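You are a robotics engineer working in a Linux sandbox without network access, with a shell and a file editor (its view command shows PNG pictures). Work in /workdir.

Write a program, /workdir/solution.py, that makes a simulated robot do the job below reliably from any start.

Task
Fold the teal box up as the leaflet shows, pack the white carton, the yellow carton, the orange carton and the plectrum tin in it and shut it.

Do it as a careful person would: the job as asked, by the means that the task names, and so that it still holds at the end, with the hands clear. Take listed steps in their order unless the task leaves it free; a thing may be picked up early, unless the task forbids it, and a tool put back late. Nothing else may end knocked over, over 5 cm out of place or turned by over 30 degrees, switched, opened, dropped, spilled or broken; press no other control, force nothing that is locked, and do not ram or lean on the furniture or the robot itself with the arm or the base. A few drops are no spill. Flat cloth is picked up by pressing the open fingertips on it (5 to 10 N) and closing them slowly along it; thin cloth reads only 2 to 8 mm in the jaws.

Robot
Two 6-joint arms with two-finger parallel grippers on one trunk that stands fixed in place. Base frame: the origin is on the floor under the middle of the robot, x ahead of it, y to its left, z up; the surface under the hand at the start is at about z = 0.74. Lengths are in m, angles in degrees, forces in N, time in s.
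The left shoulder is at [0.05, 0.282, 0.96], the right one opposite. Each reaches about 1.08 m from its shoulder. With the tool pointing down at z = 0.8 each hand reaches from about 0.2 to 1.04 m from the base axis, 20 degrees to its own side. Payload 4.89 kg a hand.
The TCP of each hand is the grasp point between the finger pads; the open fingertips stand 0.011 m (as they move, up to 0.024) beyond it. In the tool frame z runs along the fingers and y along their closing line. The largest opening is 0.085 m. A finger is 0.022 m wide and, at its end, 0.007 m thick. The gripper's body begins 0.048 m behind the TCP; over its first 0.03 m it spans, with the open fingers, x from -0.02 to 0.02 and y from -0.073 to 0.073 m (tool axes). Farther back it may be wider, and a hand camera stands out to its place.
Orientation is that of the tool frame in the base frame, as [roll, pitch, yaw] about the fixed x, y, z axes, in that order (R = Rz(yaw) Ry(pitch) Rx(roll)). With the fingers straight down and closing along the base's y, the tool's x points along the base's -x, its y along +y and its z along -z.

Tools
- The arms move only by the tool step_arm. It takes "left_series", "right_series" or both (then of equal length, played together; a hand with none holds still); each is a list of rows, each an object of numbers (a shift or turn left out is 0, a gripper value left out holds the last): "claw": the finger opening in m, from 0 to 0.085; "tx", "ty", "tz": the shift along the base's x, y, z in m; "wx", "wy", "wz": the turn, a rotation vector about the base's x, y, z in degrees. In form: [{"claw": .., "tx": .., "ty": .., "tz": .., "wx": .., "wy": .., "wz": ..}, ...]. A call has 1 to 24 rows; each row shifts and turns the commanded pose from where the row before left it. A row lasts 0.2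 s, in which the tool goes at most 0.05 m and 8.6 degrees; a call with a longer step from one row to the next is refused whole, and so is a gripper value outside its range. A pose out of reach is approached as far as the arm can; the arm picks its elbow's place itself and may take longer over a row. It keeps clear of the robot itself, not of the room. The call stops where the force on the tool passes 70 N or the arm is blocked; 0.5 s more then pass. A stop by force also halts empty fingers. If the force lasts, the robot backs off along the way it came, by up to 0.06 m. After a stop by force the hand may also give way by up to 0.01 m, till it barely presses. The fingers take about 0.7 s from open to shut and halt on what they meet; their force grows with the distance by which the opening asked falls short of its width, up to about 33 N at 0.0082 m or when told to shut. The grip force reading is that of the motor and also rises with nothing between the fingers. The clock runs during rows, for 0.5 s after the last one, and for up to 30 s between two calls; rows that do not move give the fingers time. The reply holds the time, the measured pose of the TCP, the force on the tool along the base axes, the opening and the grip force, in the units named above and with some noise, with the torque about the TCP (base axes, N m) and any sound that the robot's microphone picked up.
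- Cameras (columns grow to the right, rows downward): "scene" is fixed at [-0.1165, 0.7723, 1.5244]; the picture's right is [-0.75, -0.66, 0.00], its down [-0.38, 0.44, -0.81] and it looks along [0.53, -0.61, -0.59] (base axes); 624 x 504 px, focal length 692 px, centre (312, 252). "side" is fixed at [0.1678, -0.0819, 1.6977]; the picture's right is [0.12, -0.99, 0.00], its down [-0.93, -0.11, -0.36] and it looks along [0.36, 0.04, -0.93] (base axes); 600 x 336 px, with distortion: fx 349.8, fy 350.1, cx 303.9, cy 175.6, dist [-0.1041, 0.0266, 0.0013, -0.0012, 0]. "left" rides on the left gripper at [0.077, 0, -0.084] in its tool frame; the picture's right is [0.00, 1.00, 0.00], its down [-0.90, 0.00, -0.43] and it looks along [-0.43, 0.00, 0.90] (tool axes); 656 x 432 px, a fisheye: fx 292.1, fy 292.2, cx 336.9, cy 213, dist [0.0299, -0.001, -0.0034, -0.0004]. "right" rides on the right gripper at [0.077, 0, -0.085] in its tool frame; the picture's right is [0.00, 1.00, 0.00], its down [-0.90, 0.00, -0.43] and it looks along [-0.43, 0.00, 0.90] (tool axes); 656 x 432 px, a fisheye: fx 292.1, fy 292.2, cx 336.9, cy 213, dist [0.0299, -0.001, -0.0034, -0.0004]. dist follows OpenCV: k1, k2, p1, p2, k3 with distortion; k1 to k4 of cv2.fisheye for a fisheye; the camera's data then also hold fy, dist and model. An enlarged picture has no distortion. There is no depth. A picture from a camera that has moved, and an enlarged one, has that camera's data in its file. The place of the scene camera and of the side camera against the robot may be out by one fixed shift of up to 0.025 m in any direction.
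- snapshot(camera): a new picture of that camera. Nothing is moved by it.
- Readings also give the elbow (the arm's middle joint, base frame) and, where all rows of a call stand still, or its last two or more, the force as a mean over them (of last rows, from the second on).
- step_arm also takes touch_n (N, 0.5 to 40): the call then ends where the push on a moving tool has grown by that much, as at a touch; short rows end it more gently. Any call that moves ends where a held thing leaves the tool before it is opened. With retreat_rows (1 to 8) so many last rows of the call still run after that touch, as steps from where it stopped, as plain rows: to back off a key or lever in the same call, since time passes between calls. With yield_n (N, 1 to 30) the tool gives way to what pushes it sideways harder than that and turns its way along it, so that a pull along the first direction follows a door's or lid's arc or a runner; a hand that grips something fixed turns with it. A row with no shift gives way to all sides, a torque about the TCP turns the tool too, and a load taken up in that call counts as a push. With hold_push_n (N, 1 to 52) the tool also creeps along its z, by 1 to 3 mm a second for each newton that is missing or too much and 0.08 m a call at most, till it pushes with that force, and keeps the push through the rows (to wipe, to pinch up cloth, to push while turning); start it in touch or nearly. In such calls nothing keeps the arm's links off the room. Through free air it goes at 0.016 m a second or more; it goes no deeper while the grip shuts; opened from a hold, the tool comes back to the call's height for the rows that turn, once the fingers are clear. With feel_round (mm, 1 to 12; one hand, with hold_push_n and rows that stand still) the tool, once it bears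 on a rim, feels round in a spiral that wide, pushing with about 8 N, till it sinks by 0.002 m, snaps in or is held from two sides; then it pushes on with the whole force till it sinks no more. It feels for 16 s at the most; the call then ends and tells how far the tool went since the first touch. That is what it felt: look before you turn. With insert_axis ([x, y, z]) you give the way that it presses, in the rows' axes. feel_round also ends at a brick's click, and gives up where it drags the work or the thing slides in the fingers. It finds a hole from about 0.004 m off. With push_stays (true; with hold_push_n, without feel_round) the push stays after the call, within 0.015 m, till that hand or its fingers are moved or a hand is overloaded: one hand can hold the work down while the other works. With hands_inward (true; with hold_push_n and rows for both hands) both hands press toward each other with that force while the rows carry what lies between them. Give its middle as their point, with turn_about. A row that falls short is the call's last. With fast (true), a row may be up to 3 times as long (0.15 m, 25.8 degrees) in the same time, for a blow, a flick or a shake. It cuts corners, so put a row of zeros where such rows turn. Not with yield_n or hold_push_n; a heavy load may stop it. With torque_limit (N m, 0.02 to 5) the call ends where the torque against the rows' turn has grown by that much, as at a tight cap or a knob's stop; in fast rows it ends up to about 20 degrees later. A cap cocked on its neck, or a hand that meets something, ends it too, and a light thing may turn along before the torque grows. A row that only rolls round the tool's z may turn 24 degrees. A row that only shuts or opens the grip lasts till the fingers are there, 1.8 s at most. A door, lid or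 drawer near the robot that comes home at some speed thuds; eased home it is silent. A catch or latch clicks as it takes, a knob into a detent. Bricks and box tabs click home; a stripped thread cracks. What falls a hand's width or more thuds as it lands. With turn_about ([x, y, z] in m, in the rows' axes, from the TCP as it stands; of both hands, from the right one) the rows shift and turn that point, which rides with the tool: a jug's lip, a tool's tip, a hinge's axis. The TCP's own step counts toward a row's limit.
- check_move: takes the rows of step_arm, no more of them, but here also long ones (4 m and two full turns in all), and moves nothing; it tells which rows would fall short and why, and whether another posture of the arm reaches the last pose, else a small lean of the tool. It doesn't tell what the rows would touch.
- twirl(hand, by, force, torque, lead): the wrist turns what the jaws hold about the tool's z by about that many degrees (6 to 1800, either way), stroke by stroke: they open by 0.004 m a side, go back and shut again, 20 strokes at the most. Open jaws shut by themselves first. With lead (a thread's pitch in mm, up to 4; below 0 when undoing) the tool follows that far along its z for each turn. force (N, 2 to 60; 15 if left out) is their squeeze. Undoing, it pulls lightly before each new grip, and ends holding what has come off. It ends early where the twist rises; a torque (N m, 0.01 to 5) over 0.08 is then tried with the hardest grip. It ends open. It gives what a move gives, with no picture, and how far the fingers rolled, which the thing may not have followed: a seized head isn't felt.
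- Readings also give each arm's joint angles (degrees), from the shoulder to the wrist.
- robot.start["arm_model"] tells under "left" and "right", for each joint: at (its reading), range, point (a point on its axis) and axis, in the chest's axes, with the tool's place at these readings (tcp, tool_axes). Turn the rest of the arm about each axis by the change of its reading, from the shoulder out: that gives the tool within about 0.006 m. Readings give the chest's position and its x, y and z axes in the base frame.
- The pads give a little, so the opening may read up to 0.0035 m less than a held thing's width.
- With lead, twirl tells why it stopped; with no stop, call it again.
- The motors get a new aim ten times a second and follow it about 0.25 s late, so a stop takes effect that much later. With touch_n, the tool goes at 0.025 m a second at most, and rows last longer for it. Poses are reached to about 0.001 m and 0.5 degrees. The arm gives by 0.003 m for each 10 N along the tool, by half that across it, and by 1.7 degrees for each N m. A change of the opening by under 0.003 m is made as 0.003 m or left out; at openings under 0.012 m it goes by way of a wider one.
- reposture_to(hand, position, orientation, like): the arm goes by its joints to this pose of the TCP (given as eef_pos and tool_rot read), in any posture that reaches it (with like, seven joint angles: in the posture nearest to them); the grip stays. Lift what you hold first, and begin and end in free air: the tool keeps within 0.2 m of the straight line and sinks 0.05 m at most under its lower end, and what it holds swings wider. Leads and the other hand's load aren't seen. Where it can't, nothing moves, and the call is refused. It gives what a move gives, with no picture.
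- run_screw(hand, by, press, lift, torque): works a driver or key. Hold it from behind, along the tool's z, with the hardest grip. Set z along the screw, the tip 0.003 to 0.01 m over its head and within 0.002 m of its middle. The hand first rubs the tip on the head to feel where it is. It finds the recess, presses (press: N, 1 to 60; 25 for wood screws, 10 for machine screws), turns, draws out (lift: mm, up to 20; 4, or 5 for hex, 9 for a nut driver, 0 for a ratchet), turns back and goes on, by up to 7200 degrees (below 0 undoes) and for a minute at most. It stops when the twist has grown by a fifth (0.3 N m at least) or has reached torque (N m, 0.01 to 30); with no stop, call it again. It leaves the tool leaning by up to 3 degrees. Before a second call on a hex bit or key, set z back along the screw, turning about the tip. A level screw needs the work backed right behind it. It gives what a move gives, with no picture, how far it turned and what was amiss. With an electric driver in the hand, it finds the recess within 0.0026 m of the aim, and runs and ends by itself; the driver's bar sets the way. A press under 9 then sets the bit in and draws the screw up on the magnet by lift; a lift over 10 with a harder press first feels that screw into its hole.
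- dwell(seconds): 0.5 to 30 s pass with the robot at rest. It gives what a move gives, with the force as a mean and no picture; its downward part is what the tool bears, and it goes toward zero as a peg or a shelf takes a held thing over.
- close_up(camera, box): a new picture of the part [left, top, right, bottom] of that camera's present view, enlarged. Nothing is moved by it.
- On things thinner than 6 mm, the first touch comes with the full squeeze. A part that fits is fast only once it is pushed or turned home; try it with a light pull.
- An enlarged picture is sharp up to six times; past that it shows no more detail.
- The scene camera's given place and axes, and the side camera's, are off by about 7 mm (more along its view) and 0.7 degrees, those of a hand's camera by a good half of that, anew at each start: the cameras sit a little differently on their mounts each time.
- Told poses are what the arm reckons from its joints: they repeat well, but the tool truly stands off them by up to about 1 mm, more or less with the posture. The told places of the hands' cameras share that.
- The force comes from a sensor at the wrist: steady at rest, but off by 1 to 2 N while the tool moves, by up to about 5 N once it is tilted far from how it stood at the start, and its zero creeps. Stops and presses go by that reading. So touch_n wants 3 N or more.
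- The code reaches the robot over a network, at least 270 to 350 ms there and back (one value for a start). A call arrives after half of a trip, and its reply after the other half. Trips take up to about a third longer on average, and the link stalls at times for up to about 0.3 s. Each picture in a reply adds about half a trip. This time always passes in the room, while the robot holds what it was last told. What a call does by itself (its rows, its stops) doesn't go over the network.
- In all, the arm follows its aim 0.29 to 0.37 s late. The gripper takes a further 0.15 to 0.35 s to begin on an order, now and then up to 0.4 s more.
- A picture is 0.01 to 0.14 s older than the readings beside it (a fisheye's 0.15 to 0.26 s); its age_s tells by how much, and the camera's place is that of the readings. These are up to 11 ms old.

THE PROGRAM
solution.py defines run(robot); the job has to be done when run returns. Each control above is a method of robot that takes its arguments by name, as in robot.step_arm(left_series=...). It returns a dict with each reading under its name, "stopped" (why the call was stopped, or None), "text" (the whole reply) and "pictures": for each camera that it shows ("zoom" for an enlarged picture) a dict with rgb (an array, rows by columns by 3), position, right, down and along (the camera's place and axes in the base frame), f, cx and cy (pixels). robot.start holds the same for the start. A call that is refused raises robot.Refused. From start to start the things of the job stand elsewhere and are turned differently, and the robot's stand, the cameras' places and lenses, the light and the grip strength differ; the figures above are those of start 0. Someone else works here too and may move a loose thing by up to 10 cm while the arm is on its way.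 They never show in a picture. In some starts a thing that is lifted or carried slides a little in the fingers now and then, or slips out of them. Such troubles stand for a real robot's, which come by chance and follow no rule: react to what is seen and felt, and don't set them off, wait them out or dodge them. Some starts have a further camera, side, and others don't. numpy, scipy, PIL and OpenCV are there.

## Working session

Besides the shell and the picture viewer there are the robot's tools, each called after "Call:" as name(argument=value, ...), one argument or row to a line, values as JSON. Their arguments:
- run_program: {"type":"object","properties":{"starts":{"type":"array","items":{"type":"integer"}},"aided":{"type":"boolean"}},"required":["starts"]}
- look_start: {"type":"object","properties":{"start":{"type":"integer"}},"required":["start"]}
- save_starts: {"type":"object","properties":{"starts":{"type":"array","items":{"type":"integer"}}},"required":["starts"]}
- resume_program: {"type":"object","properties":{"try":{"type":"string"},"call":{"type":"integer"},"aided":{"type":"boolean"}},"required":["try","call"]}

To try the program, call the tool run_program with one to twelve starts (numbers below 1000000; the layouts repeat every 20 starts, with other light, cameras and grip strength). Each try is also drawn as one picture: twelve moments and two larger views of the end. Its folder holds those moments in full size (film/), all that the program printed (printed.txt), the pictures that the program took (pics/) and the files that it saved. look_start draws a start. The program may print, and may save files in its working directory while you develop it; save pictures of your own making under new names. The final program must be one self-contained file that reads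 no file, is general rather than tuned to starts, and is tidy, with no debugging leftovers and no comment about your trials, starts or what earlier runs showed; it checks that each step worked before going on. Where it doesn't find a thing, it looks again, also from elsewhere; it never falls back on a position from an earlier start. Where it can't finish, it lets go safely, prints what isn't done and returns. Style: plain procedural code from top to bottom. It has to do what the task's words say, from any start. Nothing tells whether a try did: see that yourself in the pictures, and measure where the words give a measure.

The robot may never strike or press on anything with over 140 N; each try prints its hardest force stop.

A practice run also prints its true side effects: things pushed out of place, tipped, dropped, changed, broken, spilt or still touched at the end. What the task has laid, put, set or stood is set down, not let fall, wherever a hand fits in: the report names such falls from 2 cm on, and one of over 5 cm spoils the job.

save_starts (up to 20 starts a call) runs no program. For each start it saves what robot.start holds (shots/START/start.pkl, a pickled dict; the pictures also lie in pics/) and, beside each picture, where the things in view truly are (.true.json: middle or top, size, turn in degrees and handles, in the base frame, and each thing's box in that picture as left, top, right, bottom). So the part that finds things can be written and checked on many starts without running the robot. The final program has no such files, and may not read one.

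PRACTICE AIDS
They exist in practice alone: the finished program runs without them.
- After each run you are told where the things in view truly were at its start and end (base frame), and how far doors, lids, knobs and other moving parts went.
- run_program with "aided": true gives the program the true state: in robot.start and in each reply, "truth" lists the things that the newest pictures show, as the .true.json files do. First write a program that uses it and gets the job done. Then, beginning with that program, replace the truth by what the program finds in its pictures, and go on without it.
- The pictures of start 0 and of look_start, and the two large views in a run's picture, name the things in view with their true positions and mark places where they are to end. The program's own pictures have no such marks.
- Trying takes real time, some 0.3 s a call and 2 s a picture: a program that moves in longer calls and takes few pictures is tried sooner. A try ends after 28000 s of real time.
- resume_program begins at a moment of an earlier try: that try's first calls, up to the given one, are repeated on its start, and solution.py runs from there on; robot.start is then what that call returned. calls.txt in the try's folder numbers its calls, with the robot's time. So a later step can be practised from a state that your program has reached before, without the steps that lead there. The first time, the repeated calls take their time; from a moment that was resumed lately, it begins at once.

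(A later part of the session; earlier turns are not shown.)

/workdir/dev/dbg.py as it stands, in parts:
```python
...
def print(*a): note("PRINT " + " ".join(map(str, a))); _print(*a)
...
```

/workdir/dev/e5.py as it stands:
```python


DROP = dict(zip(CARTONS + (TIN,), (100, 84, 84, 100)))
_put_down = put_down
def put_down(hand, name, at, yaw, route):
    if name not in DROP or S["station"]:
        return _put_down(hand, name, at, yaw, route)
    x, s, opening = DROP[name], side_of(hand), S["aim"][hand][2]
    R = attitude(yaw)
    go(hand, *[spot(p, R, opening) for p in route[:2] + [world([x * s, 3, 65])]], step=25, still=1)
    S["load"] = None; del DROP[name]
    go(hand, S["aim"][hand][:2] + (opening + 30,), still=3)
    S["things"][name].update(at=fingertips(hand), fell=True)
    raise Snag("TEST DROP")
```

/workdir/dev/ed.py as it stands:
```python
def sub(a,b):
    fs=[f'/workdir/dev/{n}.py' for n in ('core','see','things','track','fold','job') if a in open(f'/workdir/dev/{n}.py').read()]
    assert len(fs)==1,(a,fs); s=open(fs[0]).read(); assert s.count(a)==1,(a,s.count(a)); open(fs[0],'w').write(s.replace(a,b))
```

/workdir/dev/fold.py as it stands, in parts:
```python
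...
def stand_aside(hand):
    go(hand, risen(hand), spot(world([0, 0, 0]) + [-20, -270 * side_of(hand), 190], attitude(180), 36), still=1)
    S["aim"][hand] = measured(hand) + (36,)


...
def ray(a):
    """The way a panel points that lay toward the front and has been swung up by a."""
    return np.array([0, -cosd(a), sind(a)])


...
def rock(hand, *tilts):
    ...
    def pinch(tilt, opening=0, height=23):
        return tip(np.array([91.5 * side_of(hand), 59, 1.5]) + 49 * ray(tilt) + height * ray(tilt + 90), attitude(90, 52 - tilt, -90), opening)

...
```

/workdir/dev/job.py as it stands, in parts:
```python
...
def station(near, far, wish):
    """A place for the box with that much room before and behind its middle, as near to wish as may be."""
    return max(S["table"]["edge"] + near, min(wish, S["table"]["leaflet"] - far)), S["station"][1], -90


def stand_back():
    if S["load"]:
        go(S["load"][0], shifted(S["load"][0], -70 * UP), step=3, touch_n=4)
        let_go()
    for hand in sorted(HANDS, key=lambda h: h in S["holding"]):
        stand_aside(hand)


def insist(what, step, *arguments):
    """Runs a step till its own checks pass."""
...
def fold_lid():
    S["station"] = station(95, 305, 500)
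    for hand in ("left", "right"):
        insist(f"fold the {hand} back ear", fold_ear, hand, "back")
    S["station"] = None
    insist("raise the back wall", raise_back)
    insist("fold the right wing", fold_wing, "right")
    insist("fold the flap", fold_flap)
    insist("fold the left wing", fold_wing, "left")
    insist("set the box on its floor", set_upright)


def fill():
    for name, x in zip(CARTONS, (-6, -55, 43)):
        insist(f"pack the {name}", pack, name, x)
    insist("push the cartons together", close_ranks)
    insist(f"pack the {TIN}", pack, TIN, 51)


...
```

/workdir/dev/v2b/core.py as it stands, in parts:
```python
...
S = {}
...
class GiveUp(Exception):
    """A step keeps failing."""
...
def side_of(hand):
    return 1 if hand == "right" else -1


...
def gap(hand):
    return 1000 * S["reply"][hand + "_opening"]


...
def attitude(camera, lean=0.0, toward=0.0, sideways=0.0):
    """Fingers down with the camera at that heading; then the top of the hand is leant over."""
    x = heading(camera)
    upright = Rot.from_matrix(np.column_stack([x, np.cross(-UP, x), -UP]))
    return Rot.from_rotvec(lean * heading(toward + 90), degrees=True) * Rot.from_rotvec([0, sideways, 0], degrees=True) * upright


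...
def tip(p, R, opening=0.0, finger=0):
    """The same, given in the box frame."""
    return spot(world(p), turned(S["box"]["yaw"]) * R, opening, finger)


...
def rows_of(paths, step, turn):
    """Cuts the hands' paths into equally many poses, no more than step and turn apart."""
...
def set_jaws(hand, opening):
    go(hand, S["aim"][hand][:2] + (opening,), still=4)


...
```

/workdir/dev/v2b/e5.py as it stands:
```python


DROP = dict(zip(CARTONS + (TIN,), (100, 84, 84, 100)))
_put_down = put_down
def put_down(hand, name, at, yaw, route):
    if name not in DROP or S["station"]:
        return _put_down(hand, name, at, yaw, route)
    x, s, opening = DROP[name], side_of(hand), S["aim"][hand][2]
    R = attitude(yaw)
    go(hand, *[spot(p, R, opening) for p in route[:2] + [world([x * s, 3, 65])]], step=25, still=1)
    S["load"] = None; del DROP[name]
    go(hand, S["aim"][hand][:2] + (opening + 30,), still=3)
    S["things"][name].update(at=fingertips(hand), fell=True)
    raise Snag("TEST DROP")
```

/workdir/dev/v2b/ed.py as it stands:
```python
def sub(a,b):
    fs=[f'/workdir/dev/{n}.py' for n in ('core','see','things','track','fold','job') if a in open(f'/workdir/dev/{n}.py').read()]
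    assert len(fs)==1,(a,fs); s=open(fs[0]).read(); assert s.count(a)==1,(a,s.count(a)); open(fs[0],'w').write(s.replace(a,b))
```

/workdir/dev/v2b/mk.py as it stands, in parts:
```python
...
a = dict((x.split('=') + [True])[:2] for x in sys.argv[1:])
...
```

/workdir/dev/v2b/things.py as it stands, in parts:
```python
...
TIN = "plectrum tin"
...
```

Call:
run_program(
  starts=[58,49,59],
  aided=true,
)

```text
start 58: the program ran to its end; ended at 668 s after 253 calls; force stops 0; side effects: none; picture: runs/072_start58/film.png
truly, at the start (base frame, m): teal box middle [0.41, -0.011, 0.741], turned -66.0 degrees; white carton middle [0.386, 0.19, 0.75], turned 88.0 degrees; teal box inside top [0.412, -0.01, 0.743], turned -66.0 degrees; yellow carton middle [0.556, 0.218, 0.75], turned 155.0 degrees; orange carton middle [0.548, -0.316, 0.75], turned 107.0 degrees; plectrum tin middle [0.444, -0.282, 0.748], turned -13.0 degrees; teal box left lid wing middle [0.516, 0.149, 0.741], turned to 0.0 degrees (shut 90.0, open 0.0); teal box lid middle [0.555, 0.053, 0.741], turned to -0.0 degrees (shut 90.0, open 0.0); teal box right back ear middle [0.53, -0.082, 0.741], turned to 0.0 degrees (shut 90.0, open 0.0); teal box lid flap middle [0.621, 0.082, 0.741], turned to 0.0 degrees (shut 90.0, open 0.0); teal box left back ear middle [0.438, 0.126, 0.741], turned to 0.0 degrees (shut 90.0, open 0.0); teal box right side middle [0.456, -0.115, 0.741], turned to 0.0 degrees (shut 90.0, open 0.0); teal box back wall middle [0.485, 0.022, 0.741], turned to -0.0 degrees (shut 90.0, open 0.0); teal box right lid wing middle [0.599, -0.041, 0.741], turned to 0.0 degrees (shut 90.0, open 0.0); teal box left side middle [0.364, 0.094, 0.741],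 turned to 0.0 degrees (shut 90.0, open 0.0); teal box right front ear middle [0.379, -0.149, 0.741], turned to -0.0 degrees (shut 90.0, open 0.0)
truly, at the end (base frame, m): teal box middle [0.43, -0.031, 0.742], turned -90.0 degrees; white carton middle [0.386, 0.19, 0.75], turned 88.0 degrees; teal box inside top [0.431, -0.031, 0.743], turned -90.0 degrees; yellow carton middle [0.556, 0.218, 0.75], turned 155.0 degrees; orange carton middle [0.548, -0.316, 0.75], turned 107.0 degrees; plectrum tin middle [0.444, -0.282, 0.748], turned -13.0 degrees; teal box left side middle [0.43, 0.06, 0.764], turned to 91.7 degrees (shut 90.0, open 0.0); teal box right side middle [0.429, -0.122, 0.764], turned to 91.7 degrees (shut 90.0, open 0.0); teal box left front ear middle [0.374, 0.032, 0.763], turned to 89.6 degrees (shut 90.0, open 0.0); teal box right front ear middle [0.373, -0.093, 0.763], turned to 89.6 degrees (shut 90.0, open 0.0); teal box left back ear middle [0.488, 0.034, 0.763], turned to 84.4 degrees (shut 90.0, open 0.0); teal box right back ear middle [0.487, -0.097, 0.763], turned to 84.5 degrees (shut 90.0, open 0.0); teal box wall top middle [0.374, -0.031, 0.787], turned to 81.4 degrees (shut 90.0, open 0.0); teal box right lid wing middle [0.59, -0.135, 0.742], turned to 0.1 degrees (shut 90.0, open 0.0); teal box left lid wing middle [0.591, 0.071, 0.742], turned to 0.2 degrees (shut 90.0, open 0.0); teal box inner wall middle [0.377, -0.031, 0.765], turned to 97.5 degrees (shut 90.0, open 0.0)
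truly, parts that move: teal box left lid wing turns from 90 (shut) to 0 (open) degrees: 0 at the start, 0 to 0.2 on the way, 0.2 at the end; teal box lid turns from 90 (shut) to 0 (open) degrees: -0 at the start, -0 to -0 on the way, 0 at the end; teal box right back ear turns from 90 (shut) to 0 (open) degrees: 0 at the start, -77.6 to 148.4 on the way, 84.5 at the end; teal box lid flap turns from 90 (shut) to 0 (open) degrees: 0 at the start, 0 to 0.1 on the way, 0.1 at the end; teal box left back ear turns from 90 (shut) to 0 (open) degrees: 0 at the start, -77.7 to 148.2 on the way, 84.4 at the end; teal box right side turns from 90 (shut) to 0 (open) degrees: 0 at the start, 0 to 160.5 on the way, 91.7 at the end; teal box back wall turns from 90 (shut) to 0 (open) degrees: -0 at the start, -0.1 to 0.3 on the way, -0 at the end; teal box right lid wing turns from 90 (shut) to 0 (open) degrees: 0 at the start, 0 to 0.1 on the way, 0.1 at the end
Trying again to raise the back wall: out of reach
Trying again to raise the back wall: out of reach
Trying again to raise the back wall: out of reach
Trying again to raise the back wall: out of reach
Trying again to raise the back wall: out of reach
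Trying again to raise the back wall: out of reach
Trying again to raise the back wall: out of reach
Trying again to raise the back wall: out of reach
The job is not done: could not raise the back wall. That step and all after it are left.

start 49: the program ran to its end; ended at 798 s after 330 calls; force stops 0; side effects: none; picture: runs/072_start49/film.png
truly, at the start (base frame, m): teal box middle [0.431, -0.026, 0.741], turned -85.0 degrees; white carton middle [0.368, 0.28, 0.75], turned 137.0 degrees; teal box inside top [0.432, -0.026, 0.743], turned -85.0 degrees; yellow carton middle [0.538, 0.244, 0.75], turned 40.0 degrees; orange carton middle [0.468, -0.221, 0.75], turned -105.0 degrees; plectrum tin middle [0.362, -0.277, 0.748], turned 58.0 degrees; teal box right back ear middle [0.52, -0.133, 0.741], turned to 0.0 degrees (shut 90.0, open 0.0); teal box right lid wing middle [0.599, -0.116, 0.741], turned to 0.0 degrees (shut 90.0, open 0.0); teal box right side middle [0.44, -0.14, 0.741], turned to 0.0 degrees (shut 90.0, open 0.0); teal box left lid wing middle [0.583, 0.09, 0.741], turned to 0.0 degrees (shut 90.0, open 0.0); teal box right front ear middle [0.356, -0.146, 0.741], turned to -0.0 degrees (shut 90.0, open 0.0); teal box lid middle [0.588, -0.013, 0.741], turned to -0.0 degrees (shut 90.0, open 0.0); teal box back wall middle [0.512, -0.02, 0.741], turned to -0.0 degrees (shut 90.0, open 0.0); teal box left back ear middle [0.502, 0.094, 0.741], turned to 0.0 degrees (shut 90.0, open 0.0); box folding leaflet middle [0.862, 0.014, 0.873], turned -103.0 degrees; teal box lid flap middle [0.66, -0.008, 0.741], turned to 0.0 degrees (shut 90.0, open 0.0)
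truly, at the end (base frame, m): teal box middle [0.432, 0.003, 0.741], turned -91.0 degrees; white carton middle [0.43, 0.03, 0.753], turned 179.0 degrees; teal box inside top [0.434, 0.003, 0.743], turned -91.0 degrees; yellow carton middle [0.432, 0.062, 0.753], turned -1.0 degrees; orange carton middle [0.43, -0.002, 0.753], turned 179.0 degrees; plectrum tin middle [0.433, -0.049, 0.751], turned 146.0 degrees; teal box right lid wing middle [0.435, -0.084, 0.769], turned to 90.1 degrees (shut 90.0, open 0.0); teal box right side middle [0.431, -0.089, 0.764], turned to 90.3 degrees (shut 90.0, open 0.0); teal box left side middle [0.433, 0.094, 0.764], turned to 90.0 degrees (shut 90.0, open 0.0); teal box left lid wing middle [0.438, 0.089, 0.769], turned to 90.8 degrees (shut 90.0, open 0.0); teal box left front ear middle [0.377, 0.066, 0.764], turned to 89.6 degrees (shut 90.0, open 0.0); teal box right front ear middle [0.375, -0.059, 0.764], turned to 89.6 degrees (shut 90.0, open 0.0); teal box right back ear middle [0.487, -0.064, 0.764], turned to 89.4 degrees (shut 90.0, open 0.0); teal box left back ear middle [0.489, 0.068, 0.764], turned to 89.4 degrees (shut 90.0, open 0.0); teal box lid middle [0.439, 0.002, 0.786], turned to 93.7 degrees (shut 90.0, open 0.0); teal box wall top middle [0.376, 0.003, 0.787], turned to 82.1 degrees (shut 90.0, open 0.0)
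truly, parts that move: teal box right back ear turns from 90 (shut) to 0 (open) degrees: 0 at the start, -77.2 to 148.2 on the way, 89.4 at the end; teal box right lid wing turns from 90 (shut) to 0 (open) degrees: 0 at the start, 0 to 164.3 on the way, 90.1 at the end; teal box right side turns from 90 (shut) to 0 (open) degrees: 0 at the start, 0 to 160.4 on the way, 90.3 at the end; teal box left lid wing turns from 90 (shut) to 0 (open) degrees: 0 at the start, 0 to 166.3 on the way, 90.8 at the end; teal box right front ear turns from 90 (shut) to 0 (open) degrees: -0 at the start, -77.3 to 152.3 on the way, 89.6 at the end; teal box lid turns from 90 (shut) to 0 (open) degrees: -0 at the start, -0 to 93.7 on the way, 93.7 at the end; teal box back wall turns from 90 (shut) to 0 (open) degrees: -0 at the start, -0 to 87.2 on the way, 87.2 at the end; teal box left back ear turns from 90 (shut) to 0 (open) degrees: 0 at the start, -77.7 to 148.5 on the way, 89.4 at the end
The box is folded, packed and shut.

start 59: the program ran to its end; ended at 893 s after 370 calls; force stops 0; side effects: none; picture: runs/072_start59/film.png
truly, at the start (base frame, m): teal box middle [0.545, -0.025, 0.741], turned -64.0 degrees; white carton middle [0.519, 0.199, 0.75], turned -24.0 degrees; teal box inside top [0.547, -0.024, 0.743], turned -64.0 degrees; yellow carton middle [0.619, 0.198, 0.75], turned -105.0 degrees; orange carton middle [0.691, -0.286, 0.75], turned -44.0 degrees; plectrum tin middle [0.561, -0.253, 0.748], turned -56.0 degrees; teal box left lid wing middle [0.645, 0.138, 0.741], turned to 0.0 degrees (shut 90.0, open 0.0); teal box left back ear middle [0.569, 0.113, 0.741], turned to 0.0 degrees (shut 90.0, open 0.0); teal box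 lid flap middle [0.753, 0.075, 0.741], turned to 0.0 degrees (shut 90.0, open 0.0); teal box lid middle [0.688, 0.044, 0.741], turned to -0.0 degrees (shut 90.0, open 0.0); teal box right front ear middle [0.519, -0.164, 0.741], turned to -0.0 degrees (shut 90.0, open 0.0); teal box left side middle [0.496, 0.078, 0.741], turned to 0.0 degrees (shut 90.0, open 0.0); teal box right side middle [0.595, -0.128, 0.741], turned to 0.0 degrees (shut 90.0, open 0.0); teal box back wall middle [0.619, 0.011, 0.741], turned to -0.0 degrees (shut 90.0, open 0.0); teal box right back ear middle [0.668, -0.092, 0.741], turned to 0.0 degrees (shut 90.0, open 0.0); teal box right lid wing middle [0.735, -0.048, 0.741], turned to 0.0 degrees (shut 90.0, open 0.0)
truly, at the end (base frame, m): teal box middle [0.496, -0.01, 0.741], turned -92.0 degrees; white carton middle [0.493, 0.018, 0.753], turned -2.0 degrees; teal box inside top [0.497, -0.01, 0.743], turned -92.0 degrees; yellow carton middle [0.497, 0.05, 0.753], turned 178.0 degrees; orange carton middle [0.497, -0.014, 0.753], turned -2.0 degrees; plectrum tin middle [0.496, -0.059, 0.751], turned 98.0 degrees; teal box right side middle [0.493, -0.101, 0.764], turned to 90.2 degrees (shut 90.0, open 0.0); teal box right lid wing middle [0.498, -0.096, 0.769], turned to 90.7 degrees (shut 90.0, open 0.0); teal box left side middle [0.498, 0.082, 0.764], turned to 90.9 degrees (shut 90.0, open 0.0); teal box left lid wing middle [0.503, 0.077, 0.769], turned to 91.7 degrees (shut 90.0, open 0.0); teal box left front ear middle [0.441, 0.055, 0.764], turned to 89.6 degrees (shut 90.0, open 0.0); teal box right front ear middle [0.438, -0.071, 0.764], turned to 89.6 degrees (shut 90.0, open 0.0); teal box right back ear middle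 [0.55, -0.077, 0.764], turned to 89.4 degrees (shut 90.0, open 0.0); teal box left back ear middle [0.553, 0.055, 0.764], turned to 89.4 degrees (shut 90.0, open 0.0); teal box lid middle [0.503, -0.01, 0.785], turned to 94.1 degrees (shut 90.0, open 0.0); teal box wall top middle [0.44, -0.008, 0.787], turned to 82.7 degrees (shut 90.0, open 0.0)
truly, parts that move: teal box left lid wing turns from 90 (shut) to 0 (open) degrees: 0 at the start, 0 to 167.7 on the way, 91.7 at the end; teal box left back ear turns from 90 (shut) to 0 (open) degrees: 0 at the start, -77.1 to 148.8 on the way, 89.4 at the end; teal box lid flap turns from 90 (shut) to 0 (open) degrees: 0 at the start, 0 to 104 on the way, 85.5 at the end; teal box lid turns from 90 (shut) to 0 (open) degrees: -0 at the start, -0 to 94.1 on the way, 94.1 at the end; teal box right front ear turns from 90 (shut) to 0 (open) degrees: -0 at the start, -77.8 to 152.8 on the way, 89.6 at the end; teal box left side turns from 90 (shut) to 0 (open) degrees: 0 at the start, 0 to 160.3 on the way, 90.9 at the end; teal box right side turns from 90 (shut) to 0 (open) degrees: 0 at the start, 0 to 160.6 on the way, 90.2 at the end; teal box back wall turns from 90 (shut) to 0 (open) degrees: -0 at the start, -0.1 to 87.3 on the way, 87.3 at the end
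Trying again to pack the plectrum tin: it slipped out of the fingers
The box is folded, packed and shut.
```

```bash
cd /workdir; awk '/== 11/{f=1} f' runs/072_start58/log.txt | grep -v "retire<\|stand_aside" | head -8 | cut -c1-520; for r in 072_start49 072_start59; do echo $r; grep "rock<\|BOX.*\(raise_back\|set_upright\|flap\)" runs/$r/log.txt | cut -c1-160 | awk 'NR<=7 || NR>=8'; done | head -60; python3 dev/sm.py 072_start49 072_start59
```

```text
== 11 raise the back wall
#168 t=405.5 press_on<hold l [-45.  172.3   7. ] err [ 0.   0.  -0.4] F [ 0.2 -0.9  1.1] o 60.4 
#169 t=407.6 press_on<hold l [-44.9 172.1   6. ] err [ 0.4 -0.3 -2.3] F [-0.5 -2.1 21.9] o 64.4 g 12 
#170 BOX hold<hold_lid 0.84 [430.9 -32.5 -90.5] moved [-0.2 -0.5  0.2] err [-0.1 -1.5  0.5] 
#171 t=413.0 rock<raise_back r [91.4 10.3 30.1] err [0. 0. 0.] F [-0.2 -0.  -1.9] o 35.9 | hold [-1.2 -2.7 29.3] right hand out of reach, approached as far as the arm can: row 19 (row 19: the arm would meet the robot's body; short by 0.006 m and 0.0 degrees)
PRINT Trying again to raise the back wall: out of reach
#177 BOX insist<dinsist 0.93 [430.4 -32.1 -90.7] moved [-0.5  0.4 -0.1] err [-0.6 -1.1 -0.7] *floor=0 *back=0
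#179 t=440.4 press_on<hold l [-45.2 172.1   7.2] err [-0.1  0.1  0.1] F [ 0.2 -0.7 -0.5] o 60.4 
072_start49
#165 t=414.9 rock<raise_back r [90.7  9.6 26.8] err [-1.  -0.4  2.3] F [ 1.  -1.1 -1.8] o 36.0 | hold [ 0.9 -2.  30.1] 
#166 t=417.0 rock<raise_back r [91.7 10.  26.7] err [ 0.  -0.1  2.2] F [ 3.7 -1.4 -2.1] o 3.1 g 25 | hold [ 0.6 -2.3 30.2] 
#168 t=426.3 rock<raise_back r [91.  82.6 54.2] err [-0.5  0.6  3.9] F [-0.6  1.1  4.2] o 2.7 g 25 | hold [ 0.5 -0.8 29.7] 
#169 t=429.7 rock<raise_back r [91.3 37.5 54. ] err [-0.2 -0.5  2.7] F [ 1.8 -0.6 -0.7] o 2.7 g 25 | hold [ 0.6 -1.  29.2] 
#170 t=431.2 rock<raise_back r [90.9 37.7 54.4] err [-0.6 -0.3  3. ] F [ 0.2 -0.4 -0.4] o 36.0 | hold [ 0.5 -0.7 29.6] 
#171 t=432.6 rock<raise_back r [91.4 72.3 92.4] err [-0.1 -0.5  2.3] F [ 0.1 -0.9 -1. ] o 36.0 | hold [ 0.8 -1.2 29.7] 
#173 BOX confirm<raise_back 0.96 [433.2   1.6 -90.3] moved [ 0.2  0.8 -0.3] err [-14.8   0.6  -0.3] *floor=41 *back=0
#199 BOX confirm<fold_flap 0.93 [431.5   3.  -90.7] moved [-1.7  1.2 -0.5] err [-15.5   0.    0.3] *flap=52(56)
#204 BOX hold<hold_lid 0.94 [431.8   2.5 -90.5] moved [ 0.2 -0.5  0.3] err [-15.2  -0.5   0.5] flap=52(56)
#214 BOX confirm<fold_wing 0.94 [431.6   2.6 -90.5] moved [-0.2  0.1 -0. ] err [-15.4  -0.4   0.5] flap=52(56) *LW=90(92)
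#216 BOX hold<hold_lid 0.94 [431.7   2.4 -90.5] moved [ 0.1 -0.2  0. ] err [-15.3  -0.6   0.5] flap=52(56)
#217 t=547.1 rock<set_upright l [-92.   37.3  50.8] err [-0.4  0.6  0. ] F [ 0.1  1.2 -0.3] o 35.7 | hold [ 5.3 -2.1 31.5] 
#218 t=549.2 rock<set_upright l [-92.   36.8  50.8] err [-0.4  0.1  0. ] F [ 0.1  0.6 -0.7] o 2.7 g 25 | hold [ 5.7 -2.  31.5] 
#219 t=554.4 rock<set_upright l [-91.8  82.1  51.9] err [-0.2  0.3  1.4] F [-0.  -0.   3.9] o 2.7 g 25 | hold [ 5.1 -2.1 31.4] 
#220 t=557.9 rock<set_upright l [-91.8  38.3  51.8] err [-0.3  0.3  0.5] F [0.2 0.2 0.2] o 2.7 g 25 | hold [ 5.2 -1.8 31.1] 
#221 t=559.9 rock<set_upright l [-92.1  38.6  51.4] err [-0.6  0.6 -0. ] F [ 0.6 -0.2 -0.9] o 36.0 | hold [ 5.3 -2.  31.3] 
#222 t=561.4 rock<set_upright l [-91.9  72.6  90.1] err [-0.4 -0.2  0. ] F [ 0.1  0.3 -1. ] o 36.0 | hold [ 5.3 -2.2 31.6] 
#225 t=568.5 rock<set_upright l [-91.7  39.1  51.8] err [-0.2  1.   0.4] F [ 0.6  0.6 -0.5] o 36.0 
#226 t=570.5 rock<set_upright l [-92.3  38.6  50.9] err [-0.8  0.5 -0.4] F [ 0.2 -0.1 -0.5] o 2.7 g 24 
#227 t=574.9 rock<set_upright l [-92.   11.1  25.2] err [-0.5  1.1  0.8] F [ 1.   1.1 -2.2] o 2.7 g 25 
#228 t=576.4 rock<set_upright l [-92.1   9.9  25.2] err [-0.6  0.   0.8] F [ 1.4  0.9 -1.3] o 36.0 
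#229 t=577.8 rock<set_upright l [-92.1  10.1  77.1] err [-0.6  0.2  0.7] F [ 1.7  1.2 -1.7] o 36.0 
#231 BOX confirm<set_upright 0.91 [432.1   2.5 -90.2] moved [0.5 0.1 0.3] err [-0.9 -0.5 -0.2] *floor=-0 *back=41 flap=52(56)
#234 BOX pack<insist 0.94 [432.2   2.7 -90.3] moved [ 0.1  0.2 -0.1] err [-0.8 -0.3 -0.3] flap=52(56)
#253 BOX pack<insist 0.91 [432.2   2.7 -90.2] moved [-0.   0.   0.1] err [-0.8 -0.3 -0.2] flap=52(56)
#270 BOX pack<insist 0.92 [431.5   2.9 -91. ] moved [-0.6  0.2 -0.8] err [-1.5 -0.1 -1. ] flap=52(56)
#287 BOX close_ranks<insist 0.91 [431.6   3.2 -90.9] moved [0.  0.3 0.1] err [-1.4  0.2 -0.9] flap=52(56)
#295 BOX pack<insist 0.92 [431.6   3.8 -90.9] moved [0.  0.6 0. ] err [-1.4  0.8 -0.9] flap=52(56)
#312 BOX shut_lid<insist 0.93 [431.6   3.7 -90.9] moved [-0.1 -0.1 -0.1] err [-1.4  0.7 -0.9] flap=52(56)
072_start59
#189 t=469.3 rock<raise_back r [91.1  9.6 25.4] err [-0.3 -0.5  0.8] F [-1.  -2.2 -1.2] o 36.0 | hold [-0.1 -2.6 31.5] 
#190 t=471.5 rock<raise_back r [92.  10.1 25. ] err [ 0.5 -0.   0.5] F [ 1.7 -1.9 -1.5] o 3.1 g 35 | hold [-0.2 -2.5 31.2] 
#192 t=480.0 rock<raise_back r [91.5 80.9 53.1] err [-0.  -1.1  2.8] F [ 4.5 -0.1  4.5] o 2.9 g 35 | hold [-0.6 -2.6 31.3] 
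#193 t=483.4 rock<raise_back r [91.8 36.8 52.2] err [ 0.2 -1.2  0.9] F [ 2.7 -1.2  0.1] o 2.9 g 35 | hold [-0.8 -2.3 31.1] 
#194 t=484.9 rock<raise_back r [91.3 37.5 51.9] err [-0.1 -0.6  0.5] F [-0.5 -0.8 -0.3] o 36.0 | hold [-0.5 -2.4 31.2] 
#195 t=486.4 rock<raise_back r [91.3 72.1 90.9] err [-0.1 -0.7  0.9] F [-0.4 -1.3 -1. ] o 36.0 | hold [-0.4 -2.8 32. ] 
#197 BOX confirm<raise_back 0.90 [499.9  -9.1 -91. ] moved [ 2.   0.9 -0.7] err [-14.1   0.9  -1. ] *floor=42 *back=-0
#223 BOX confirm<fold_flap 0.85 [497.   -8.3 -90.6] moved [-1.6  0.7 -0.3] err [-16.    0.7   0.4] *flap=51(55)
#228 BOX hold<hold_lid 0.92 [497.7  -9.8 -90.7] moved [ 0.8 -1.6 -0.1] err [-15.3  -0.8   0.3] flap=51(55)
#237 BOX confirm<fold_wing 0.95 [497.2  -9.1 -91. ] moved [-0.5  0.7 -0.3] err [-15.8  -0.1  -0. ] flap=51(55) *LW=91(93)
#239 BOX hold<hold_lid 0.92 [497.3  -9.3 -91.1] moved [ 0.1 -0.1 -0.1] err [-15.7  -0.3  -0.1] flap=51(55)
#240 t=599.5 rock<set_upright l [-91.2  37.7  51.5] err [0.3 0.1 0.2] F [-0.7  0.3  0.7] o 36.5 | hold [ 4.5 -2.4 30.3] 
#241 t=601.0 rock<set_upright l [-92.   37.6  51.5] err [-0.3 -0.1  0.4] F [-3.3  0.1  0.5] o 2.9 g 34 | hold [ 4.9 -2.6 30.5] 
#242 t=606.2 rock<set_upright l [-92.4  81.7  52.3] err [-0.8 -0.2  1.9] F [-3.5 -0.4  1.9] o 3.1 g 34 | hold [ 4.7 -2.8 30.5] 
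#243 t=609.7 rock<set_upright l [-91.9  37.4  51.8] err [-0.3 -0.6  0.5] F [-4.2  0.3  0.9] o 2.9 g 35 | hold [ 4.7 -3.  30.6] 
#244 t=611.9 rock<set_upright l [-91.1  37.8  51.9] err [ 0.4 -0.3  0.5] F [-0.5  0.1  0.5] o 36.0 | hold [ 4.6 -2.9 30.6] 
#245 t=613.3 rock<set_upright l [-91.2  73.   90.4] err [0.3 0.1 0.4] F [-0.5 -0.2  0.2] o 36.0 | hold [ 4.6 -2.4 30.3] 
#248 t=620.5 rock<set_upright l [-91.2  38.9  51.4] err [0.3 0.8 0. ] F [-0.4  0.7  0.4] o 36.0 
#249 t=623.5 rock<set_upright l [-91.9  38.1  51.9] err [-0.4  0.   0.6] F [-0.7  0.1  0.1] o 2.9 g 34 
#250 t=626.9 rock<set_upright l [-91.7  10.   25.1] err [-0.2 -0.1  0.6] F [-2.8  0.6  2.4] o 2.9 g 34 
#251 t=628.3 rock<set_upright l [-91.2  10.   26.1] err [0.3 0.  1.5] F [-3.1  0.4  2.4] o 36.0 
#252 t=629.8 rock<set_upright l [-91.6   9.5  77.1] err [-0.1 -0.5  0.6] F [-2.9 -0.1  1.8] o 36.0 
#254 BOX confirm<set_upright 0.91 [495.1 -10.1 -91.1] moved [-2.2 -0.8  0. ] err [-0.9 -1.1 -0.1] *floor=-0 *back=41 flap=51(55)
#257 BOX pack<insist 0.90 [495.2 -10.1 -91.1] moved [ 0.1 -0.   0. ] err [-0.8 -1.1 -0.1] flap=51(55)
#274 BOX pack<insist 0.93 [495.3 -10.2 -90.9] moved [ 0.1 -0.1  0.1] err [-0.7 -1.2  0.1] flap=51(55)
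#291 BOX pack<insist 0.87 [494.9  -8.6 -91.9] moved [-0.4  1.6 -0.9] err [-1.1  0.4 -0.9] flap=51(55)
#310 BOX close_ranks<insist 0.85 [495.   -8.4 -91.9] moved [ 0.2  0.2 -0. ] err [-1.   0.6 -0.9] flap=51(55)
#318 BOX pack<insist 0.87 [495.   -8.1 -92. ] moved [-0.1  0.3 -0.1] err [-1.   0.9 -1. ] flap=51(55)
#331 BOX insist<dinsist 0.87 [494.9  -8.9 -91.5] moved [-0.1 -0.8  0.5] err [-1.1  0.1 -0.5] flap=51(55)
-- 072_start49 agr 0.82 err [15.5  1.1  1.2] settle 2 RS=90 LS=91 LFE=87 RFE=87 inner=21 front=34(37) LBE=88(85) RBE=87 floor=41 back=0 RW=89(92) flap=52(56) LW=90(92) floor=-0 back=41
   roll 7/0g21 1/54 2/42 0/0g22 4/25 1/85 | lock 5 24 1 | lid 1 0 3 3 4 3 4 2 1 |
-- 072_start59 agr 0.84 err [16.   1.3  1. ] settle 3 RS=89(91) LS=90 LFE=86 RFE=90(87) inner=22 front=36 LBE=88(85) RBE=86 floor=42 back=-0 RW=89(92) flap=51(55) LW=91(93) floor=-0 back=41
   roll 8/0g30 2/55 6/42 1/0g30 3/24g3 1/85 | lock 5 28 35 44cc 1 | lid 2 1 4 2 5 5 3 2 1 |
```

```bash
cd /workdir; cat > dev/e7.py <<'E'


def reach(hand, pts):
    poses = rows_of({hand: pts}, 400, 45)[hand]
    rows = [dict(zip(("tx", "ty", "tz", "wx", "wy", "wz"), np.r_[(b[0] - a[0]) / 1000, (b[1] * a[1].inv()).as_rotvec(degrees=True)].tolist())) for a, b in zip(poses, poses[1:])]
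    t = S["robot"].check_move(**{hand + "_series": rows})["text"]
    if "first" not in S: S["first"] = 1; print(t[:300])
    m = re.findall(r"short by ([\d.]+) m", t)
    return "ok" if not m else "%.0f" % (1000 * max(map(float, m)))


def prepare():
    print(S["reply"]["chest position"])
    S["box"].update(x=450, y=0)
    stand_aside("left"); stand_aside("right")
    for hand in ("right", "left"):
        for x in (390, 410, 430):
            out = []
            for y in (-55, 0, 55):
                S["box"].update(x=x, y=y)
                def pinch(tilt, lean, height=23):
                    return tip(np.array([91.5 * side_of(hand), 59, 1.5]) + 49 * ray(tilt) + height * ray(tilt + 90), attitude(90, lean, -90), 0)
                out.append(" ".join(reach(hand, [pinch(0, lean, 130), pinch(0, lean)]) for lean in (35, 42, 50)))
            print(hand, x, " | ".join(out))
    raise GiveUp("stop")
E
python3 dev/mk.py exp=e7
```

```text
(no output)
```

Call:
run_program(
  starts=[58],
)

```text
start 58: the program ran to its end; ended at 27 s after 58 calls; force stops 0; side effects: none; picture: runs/073_start58/film.png
truly, at the start (base frame, m): teal box middle [0.41, -0.011, 0.741], turned -66.0 degrees; white carton middle [0.386, 0.19, 0.75], turned 88.0 degrees; teal box inside top [0.412, -0.01, 0.743], turned -66.0 degrees; yellow carton middle [0.556, 0.218, 0.75], turned 155.0 degrees; orange carton middle [0.548, -0.316, 0.75], turned 107.0 degrees; plectrum tin middle [0.444, -0.282, 0.748], turned -13.0 degrees; teal box left lid wing middle [0.516, 0.149, 0.741], turned to 0.0 degrees (shut 90.0, open 0.0); teal box lid middle [0.555, 0.053, 0.741], turned to -0.0 degrees (shut 90.0, open 0.0); teal box right back ear middle [0.53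, -0.082, 0.741], turned to 0.0 degrees (shut 90.0, open 0.0); teal box lid flap middle [0.621, 0.082, 0.741], turned to 0.0 degrees (shut 90.0, open 0.0); teal box left back ear middle [0.438, 0.126, 0.741], turned to 0.0 degrees (shut 90.0, open 0.0); teal box right side middle [0.456, -0.115, 0.741], turned to 0.0 degrees (shut 90.0, open 0.0); teal box back wall middle [0.485, 0.022, 0.741], turned to -0.0 degrees (shut 90.0, open 0.0); teal box right lid wing middle [0.599, -0.041, 0.741], turned to 0.0 degrees (shut 90.0, open 0.0); teal box left side middle [0.364, 0.094, 0.741], turned to 0.0 degrees (shut 90.0, open 0.0); teal box right front ear middle [0.379, -0.149, 0.741], turned to -0.0 degrees (shut 90.0, open 0.0)
truly, at the end (base frame, m): teal box middle [0.41, -0.011, 0.741], turned -66.0 degrees; white carton middle [0.386, 0.19, 0.75], turned 88.0 degrees; teal box inside top [0.412, -0.01, 0.743], turned -66.0 degrees; yellow carton middle [0.556, 0.218, 0.75], turned 155.0 degrees; orange carton middle [0.548, -0.316, 0.75], turned 107.0 degrees; plectrum tin middle [0.444, -0.282, 0.748], turned -13.0 degrees; teal box right front ear middle [0.379, -0.149, 0.741], turned to -0.0 degrees (shut 90.0, open 0.0); teal box right side middle [0.456, -0.115, 0.741], turned to 0.0 degrees (shut 90.0, open 0.0); teal box right back ear middle [0.53, -0.082, 0.741], turned to 0.0 degrees (shut 90.0, open 0.0); teal box front wall middle [0.335, -0.044, 0.741], turned to -0.0 degrees (shut 90.0, open 0.0); teal box wall top middle [0.312, -0.054, 0.741], turned to -0.0 degrees (shut 90.0, open 0.0); teal box inner wall middle [0.288, -0.065, 0.741], turned to 0.0 degrees (shut 90.0, open 0.0); teal box left back ear middle [0.438, 0.126, 0.741], turned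 to 0.0 degrees (shut 90.0, open 0.0); teal box left lid wing middle [0.516, 0.149, 0.741], turned to 0.0 degrees (shut 90.0, open 0.0); teal box left side middle [0.364, 0.094, 0.741], turned to 0.0 degrees (shut 90.0, open 0.0); teal box back wall middle [0.485, 0.022, 0.741], turned to -0.0 degrees (shut 90.0, open 0.0)
truly, parts that move: teal box left lid wing turns from 90 (shut) to 0 (open) degrees: 0 at the start, 0 to 0 on the way, 0 at the end; teal box lid turns from 90 (shut) to 0 (open) degrees: -0 at the start, -0 to -0 on the way, -0 at the end; teal box right back ear turns from 90 (shut) to 0 (open) degrees: 0 at the start, 0 to 0 on the way, 0 at the end; teal box lid flap turns from 90 (shut) to 0 (open) degrees: 0 at the start, 0 to 0 on the way, 0 at the end; teal box left back ear turns from 90 (shut) to 0 (open) degrees: 0 at the start, 0 to 0 on the way, 0 at the end; teal box right side turns from 90 (shut) to 0 (open) degrees: 0 at the start, 0 to 0 on the way, 0 at the end; teal box back wall turns from 90 (shut) to 0 (open) degrees: -0 at the start, -0 to -0 on the way, -0 at the end; teal box right lid wing turns from 90 (shut) to 0 (open) degrees: 0 at the start, 0 to 0 on the way, 0 at the end
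[-0.0002, 0.0, 0.9603]
every row is in reach
right 390 ok ok ok | ok ok ok | ok ok ok
right 410 ok ok ok | ok ok ok | ok ok ok
right 430 ok ok ok | ok ok ok | ok ok ok
left 390 ok ok ok | ok ok ok | ok ok ok
left 410 ok ok ok | ok ok ok | ok ok ok
left 430 ok ok ok | ok ok ok | ok ok ok
The job is not done: stop. That step and all after it are left.
```

```bash
cd /workdir; grep -n "check_move" runs/073_start58/calls.txt | head -3 | cut -c1-300; python3 - <<'E'
s=open('dev/e7.py').read()
s=s.replace('''    if "first" not in S: S["first"] = 1; print(t[:300])
    m = re.findall(r"short by ([\\d.]+) m", t)
    return "ok" if not m else "%.0f" % (1000 * max(map(float, m)))''','''    if "every row is in reach" in t: return "ok"
    if "first" not in S: S["first"] = 1; print(t[:500])
    m = re.findall(r"([\\d.]+) m", t)
    return "NO" + (m[0] if m else "")''').replace("(390, 410, 430)","(400, 415, 430)").replace("(35, 42, 50)","(36, 44, 52)")
open('dev/e7.py','w').write(s)
E
python3 dev/mk.py exp=e7
```

```text
3:3 5.2 s check_move
4:4 5.5 s check_move
5:5 5.9 s check_move
```

Call:
resume_program(
  try="073_start58",
  call=1,
)

```text
start 58: the program ran to its end; ended at 28 s after 58 calls; force stops 0; side effects: none; picture: runs/074_start58/film.png
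truly, at the start (base frame, m): teal box middle [0.41, -0.011, 0.741], turned -66.0 degrees; white carton middle [0.386, 0.19, 0.75], turned 88.0 degrees; teal box inside top [0.412, -0.01, 0.743], turned -66.0 degrees; yellow carton middle [0.556, 0.218, 0.75], turned 155.0 degrees; orange carton middle [0.548, -0.316, 0.75], turned 107.0 degrees; plectrum tin middle [0.444, -0.282, 0.748], turned -13.0 degrees; teal box left lid wing middle [0.516, 0.149, 0.741], turned to 0.0 degrees (shut 90.0, open 0.0); teal box lid middle [0.555, 0.053, 0.741], turned to -0.0 degrees (shut 90.0, open 0.0); teal box right back ear middle [0.53, -0.082, 0.741], turned to 0.0 degrees (shut 90.0, open 0.0); teal box lid flap middle [0.621, 0.082, 0.741], turned to 0.0 degrees (shut 90.0, open 0.0); teal box left back ear middle [0.438, 0.126, 0.741], turned to 0.0 degrees (shut 90.0, open 0.0); teal box right side middle [0.456, -0.115, 0.741], turned to 0.0 degrees (shut 90.0, open 0.0); teal box back wall middle [0.485, 0.022, 0.741], turned to -0.0 degrees (shut 90.0, open 0.0); teal box right lid wing middle [0.599, -0.041, 0.741], turned to 0.0 degrees (shut 90.0, open 0.0); teal box left side middle [0.364, 0.094, 0.741], turned to 0.0 degrees (shut 90.0, open 0.0); teal box right front ear middle [0.379, -0.149, 0.741], turned to -0.0 degrees (shut 90.0, open 0.0)
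truly, at the end (base frame, m): teal box middle [0.41, -0.011, 0.741], turned -66.0 degrees; white carton middle [0.386, 0.19, 0.75], turned 88.0 degrees; teal box inside top [0.412, -0.01, 0.743], turned -66.0 degrees; yellow carton middle [0.556, 0.218, 0.75], turned 155.0 degrees; orange carton middle [0.548, -0.316, 0.75], turned 107.0 degrees; plectrum tin middle [0.444, -0.282, 0.748], turned -13.0 degrees; teal box right front ear middle [0.379, -0.149, 0.741], turned to -0.0 degrees (shut 90.0, open 0.0); teal box right side middle [0.456, -0.115, 0.741], turned to 0.0 degrees (shut 90.0, open 0.0); teal box right back ear middle [0.53, -0.082, 0.741], turned to 0.0 degrees (shut 90.0, open 0.0); teal box front wall middle [0.335, -0.044, 0.741], turned to -0.0 degrees (shut 90.0, open 0.0); teal box wall top middle [0.312, -0.054, 0.741], turned to -0.0 degrees (shut 90.0, open 0.0); teal box inner wall middle [0.288, -0.065, 0.741], turned to 0.0 degrees (shut 90.0, open 0.0); teal box left back ear middle [0.438, 0.126, 0.741], turned to 0.0 degrees (shut 90.0, open 0.0); teal box left lid wing middle [0.516, 0.149, 0.741], turned to 0.0 degrees (shut 90.0, open 0.0); teal box left side middle [0.364, 0.094, 0.741], turned to 0.0 degrees (shut 90.0, open 0.0); teal box back wall middle [0.485, 0.022, 0.741], turned to -0.0 degrees (shut 90.0, open 0.0)
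truly, parts that move: teal box left lid wing turns from 90 (shut) to 0 (open) degrees: 0 at the start, 0 to 0 on the way, 0 at the end; teal box lid turns from 90 (shut) to 0 (open) degrees: -0 at the start, -0 to -0 on the way, -0 at the end; teal box right back ear turns from 90 (shut) to 0 (open) degrees: 0 at the start, 0 to 0 on the way, 0 at the end; teal box lid flap turns from 90 (shut) to 0 (open) degrees: 0 at the start, 0 to 0 on the way, 0 at the end; teal box left back ear turns from 90 (shut) to 0 (open) degrees: 0 at the start, 0 to 0 on the way, 0 at the end; teal box right side turns from 90 (shut) to 0 (open) degrees: 0 at the start, 0 to 0 on the way, 0 at the end; teal box back wall turns from 90 (shut) to 0 (open) degrees: -0 at the start, -0 to -0 on the way, -0 at the end; teal box right lid wing turns from 90 (shut) to 0 (open) degrees: 0 at the start, 0 to 0 on the way, 0 at the end
[-0.0002, 0.0, 0.9603]
right hand would fall short: row 6 (row 6: the arm would meet the robot's body; short by 0.006 m and 0.0 degrees; no clear posture reaches the last pose from here; it does with the tool turned by [9.0, 0.0, 12.0] degrees about the base axes)
right 400 ok ok NO0.006 | ok ok ok | ok ok ok
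right 415 ok ok NO0.007 | ok ok ok | ok ok ok
right 430 ok ok NO0.007 | ok ok ok | ok ok ok
left 400 ok ok ok | ok ok ok | ok ok NO0.004
left 415 ok ok ok | ok ok ok | ok ok NO0.006
left 430 ok ok ok | ok ok ok | ok ok NO0.007
The job is not done: stop. That step and all after it are left.
```

```bash
cd /workdir; python3 - <<'E'
s=open('dev/e7.py').read()
s=s.replace("(400, 415, 430)","(420, 470, 515)").replace("(-55, 0, 55)","(-65, 65)").replace("reach(hand, [pinch(0, lean, 130), pinch(0, lean)]) for lean in (36, 44, 52)","reach(hand, [pinch(0, lean, 130), pinch(0, lean), pinch(45, lean - 45), pinch(90, lean - 90)]) for lean in (36, 42, 46)")
open('dev/e7.py','w').write(s)
exec(open('dev/ed.py').read())
sub("attitude(90, 52 - tilt, -90)","attitude(90, 42 - tilt, -90)")
sub('''    insist("set the box on its floor", set_upright)
''','''    insist("set the box on its floor", set_upright)
    S["station"] = station(95, 250, 500)
    insist("slide the box away from the robot", settle)
''')
sub('''def fill():
''','''def fill():
    S["station"] = None
''')
E
python3 dev/mk.py exp=e7
```

```text
(no output)
```

Call:
resume_program(
  try="073_start58",
  call=1,
)

```text
start 58: the program ran to its end; ended at 23 s after 40 calls; force stops 0; side effects: none; picture: runs/075_start58/film.png
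truly, at the start (base frame, m): teal box middle [0.41, -0.011, 0.741], turned -66.0 degrees; white carton middle [0.386, 0.19, 0.75], turned 88.0 degrees; teal box inside top [0.412, -0.01, 0.743], turned -66.0 degrees; yellow carton middle [0.556, 0.218, 0.75], turned 155.0 degrees; orange carton middle [0.548, -0.316, 0.75], turned 107.0 degrees; plectrum tin middle [0.444, -0.282, 0.748], turned -13.0 degrees; teal box left lid wing middle [0.516, 0.149, 0.741], turned to 0.0 degrees (shut 90.0, open 0.0); teal box lid middle [0.555, 0.053, 0.741], turned to -0.0 degrees (shut 90.0, open 0.0); teal box right back ear middle [0.53, -0.082, 0.741], turned to 0.0 degrees (shut 90.0, open 0.0); teal box lid flap middle [0.621, 0.082, 0.741], turned to 0.0 degrees (shut 90.0, open 0.0); teal box left back ear middle [0.438, 0.126, 0.741], turned to 0.0 degrees (shut 90.0, open 0.0); teal box right side middle [0.456, -0.115, 0.741], turned to 0.0 degrees (shut 90.0, open 0.0); teal box back wall middle [0.485, 0.022, 0.741], turned to -0.0 degrees (shut 90.0, open 0.0); teal box right lid wing middle [0.599, -0.041, 0.741], turned to 0.0 degrees (shut 90.0, open 0.0); teal box left side middle [0.364, 0.094, 0.741], turned to 0.0 degrees (shut 90.0, open 0.0); teal box right front ear middle [0.379, -0.149, 0.741], turned to -0.0 degrees (shut 90.0, open 0.0)
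truly, at the end (base frame, m): teal box middle [0.41, -0.011, 0.741], turned -66.0 degrees; white carton middle [0.386, 0.19, 0.75], turned 88.0 degrees; teal box inside top [0.412, -0.01, 0.743], turned -66.0 degrees; yellow carton middle [0.556, 0.218, 0.75], turned 155.0 degrees; orange carton middle [0.548, -0.316, 0.75], turned 107.0 degrees; plectrum tin middle [0.444, -0.282, 0.748], turned -13.0 degrees; teal box right side middle [0.456, -0.115, 0.741], turned to 0.0 degrees (shut 90.0, open 0.0); teal box right back ear middle [0.53, -0.082, 0.741], turned to 0.0 degrees (shut 90.0, open 0.0); teal box right front ear middle [0.379, -0.149, 0.741], turned to -0.0 degrees (shut 90.0, open 0.0); teal box left lid wing middle [0.516, 0.149, 0.741], turned to 0.0 degrees (shut 90.0, open 0.0); teal box right lid wing middle [0.599, -0.041, 0.741], turned to 0.0 degrees (shut 90.0, open 0.0); teal box left back ear middle [0.438, 0.126, 0.741], turned to 0.0 degrees (shut 90.0, open 0.0); teal box front wall middle [0.335, -0.044, 0.741], turned to -0.0 degrees (shut 90.0, open 0.0); teal box back wall middle [0.485, 0.022, 0.741], turned to -0.0 degrees (shut 90.0, open 0.0); teal box wall top middle [0.312, -0.054, 0.741], turned to -0.0 degrees (shut 90.0, open 0.0); teal box inner wall middle [0.288, -0.065, 0.741], turned to 0.0 degrees (shut 90.0, open 0.0)
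truly, parts that move: teal box left lid wing turns from 90 (shut) to 0 (open) degrees: 0 at the start, 0 to 0 on the way, 0 at the end; teal box lid turns from 90 (shut) to 0 (open) degrees: -0 at the start, -0 to -0 on the way, -0 at the end; teal box right back ear turns from 90 (shut) to 0 (open) degrees: 0 at the start, 0 to 0 on the way, 0 at the end; teal box lid flap turns from 90 (shut) to 0 (open) degrees: 0 at the start, 0 to 0 on the way, 0 at the end; teal box left back ear turns from 90 (shut) to 0 (open) degrees: 0 at the start, 0 to 0 on the way, 0 at the end; teal box right side turns from 90 (shut) to 0 (open) degrees: 0 at the start, 0 to 0 on the way, 0 at the end; teal box back wall turns from 90 (shut) to 0 (open) degrees: -0 at the start, -0 to -0 on the way, -0 at the end; teal box right lid wing turns from 90 (shut) to 0 (open) degrees: 0 at the start, 0 to 0 on the way, 0 at the end
[-0.0002, 0.0, 0.9603]
right 420 ok ok ok | ok ok ok
right 470 ok ok ok | ok ok ok
right 515 ok ok ok | ok ok ok
left 420 ok ok ok | ok ok ok
left 470 ok ok ok | ok ok ok
left 515 ok ok ok | ok ok ok
The job is not done: stop. That step and all after it are left.
```

```bash
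cd /workdir; python3 - <<'E'
exec(open('dev/ed.py').read())
sub('''key=lambda h: h in S["holding"]):
''','''key=lambda h: h in S["holding"]):
        if S["aim"][hand][2] == 0 and gap(hand) > 1:
            set_jaws(hand, 30)
''')
s=open('dev/e5.py').read()
import re
s=re.sub(r'DROP = .*','DROP = {"white carton": 100, "orange carton": 84, TIN: 100}',s)
open('dev/e5.py','w').write(s)
E
python3 dev/mk.py exp=e5 from=072_start58:10
```

```text
072_start58 call 166 t 398.0 ['166 398.4 s snapshot']
```

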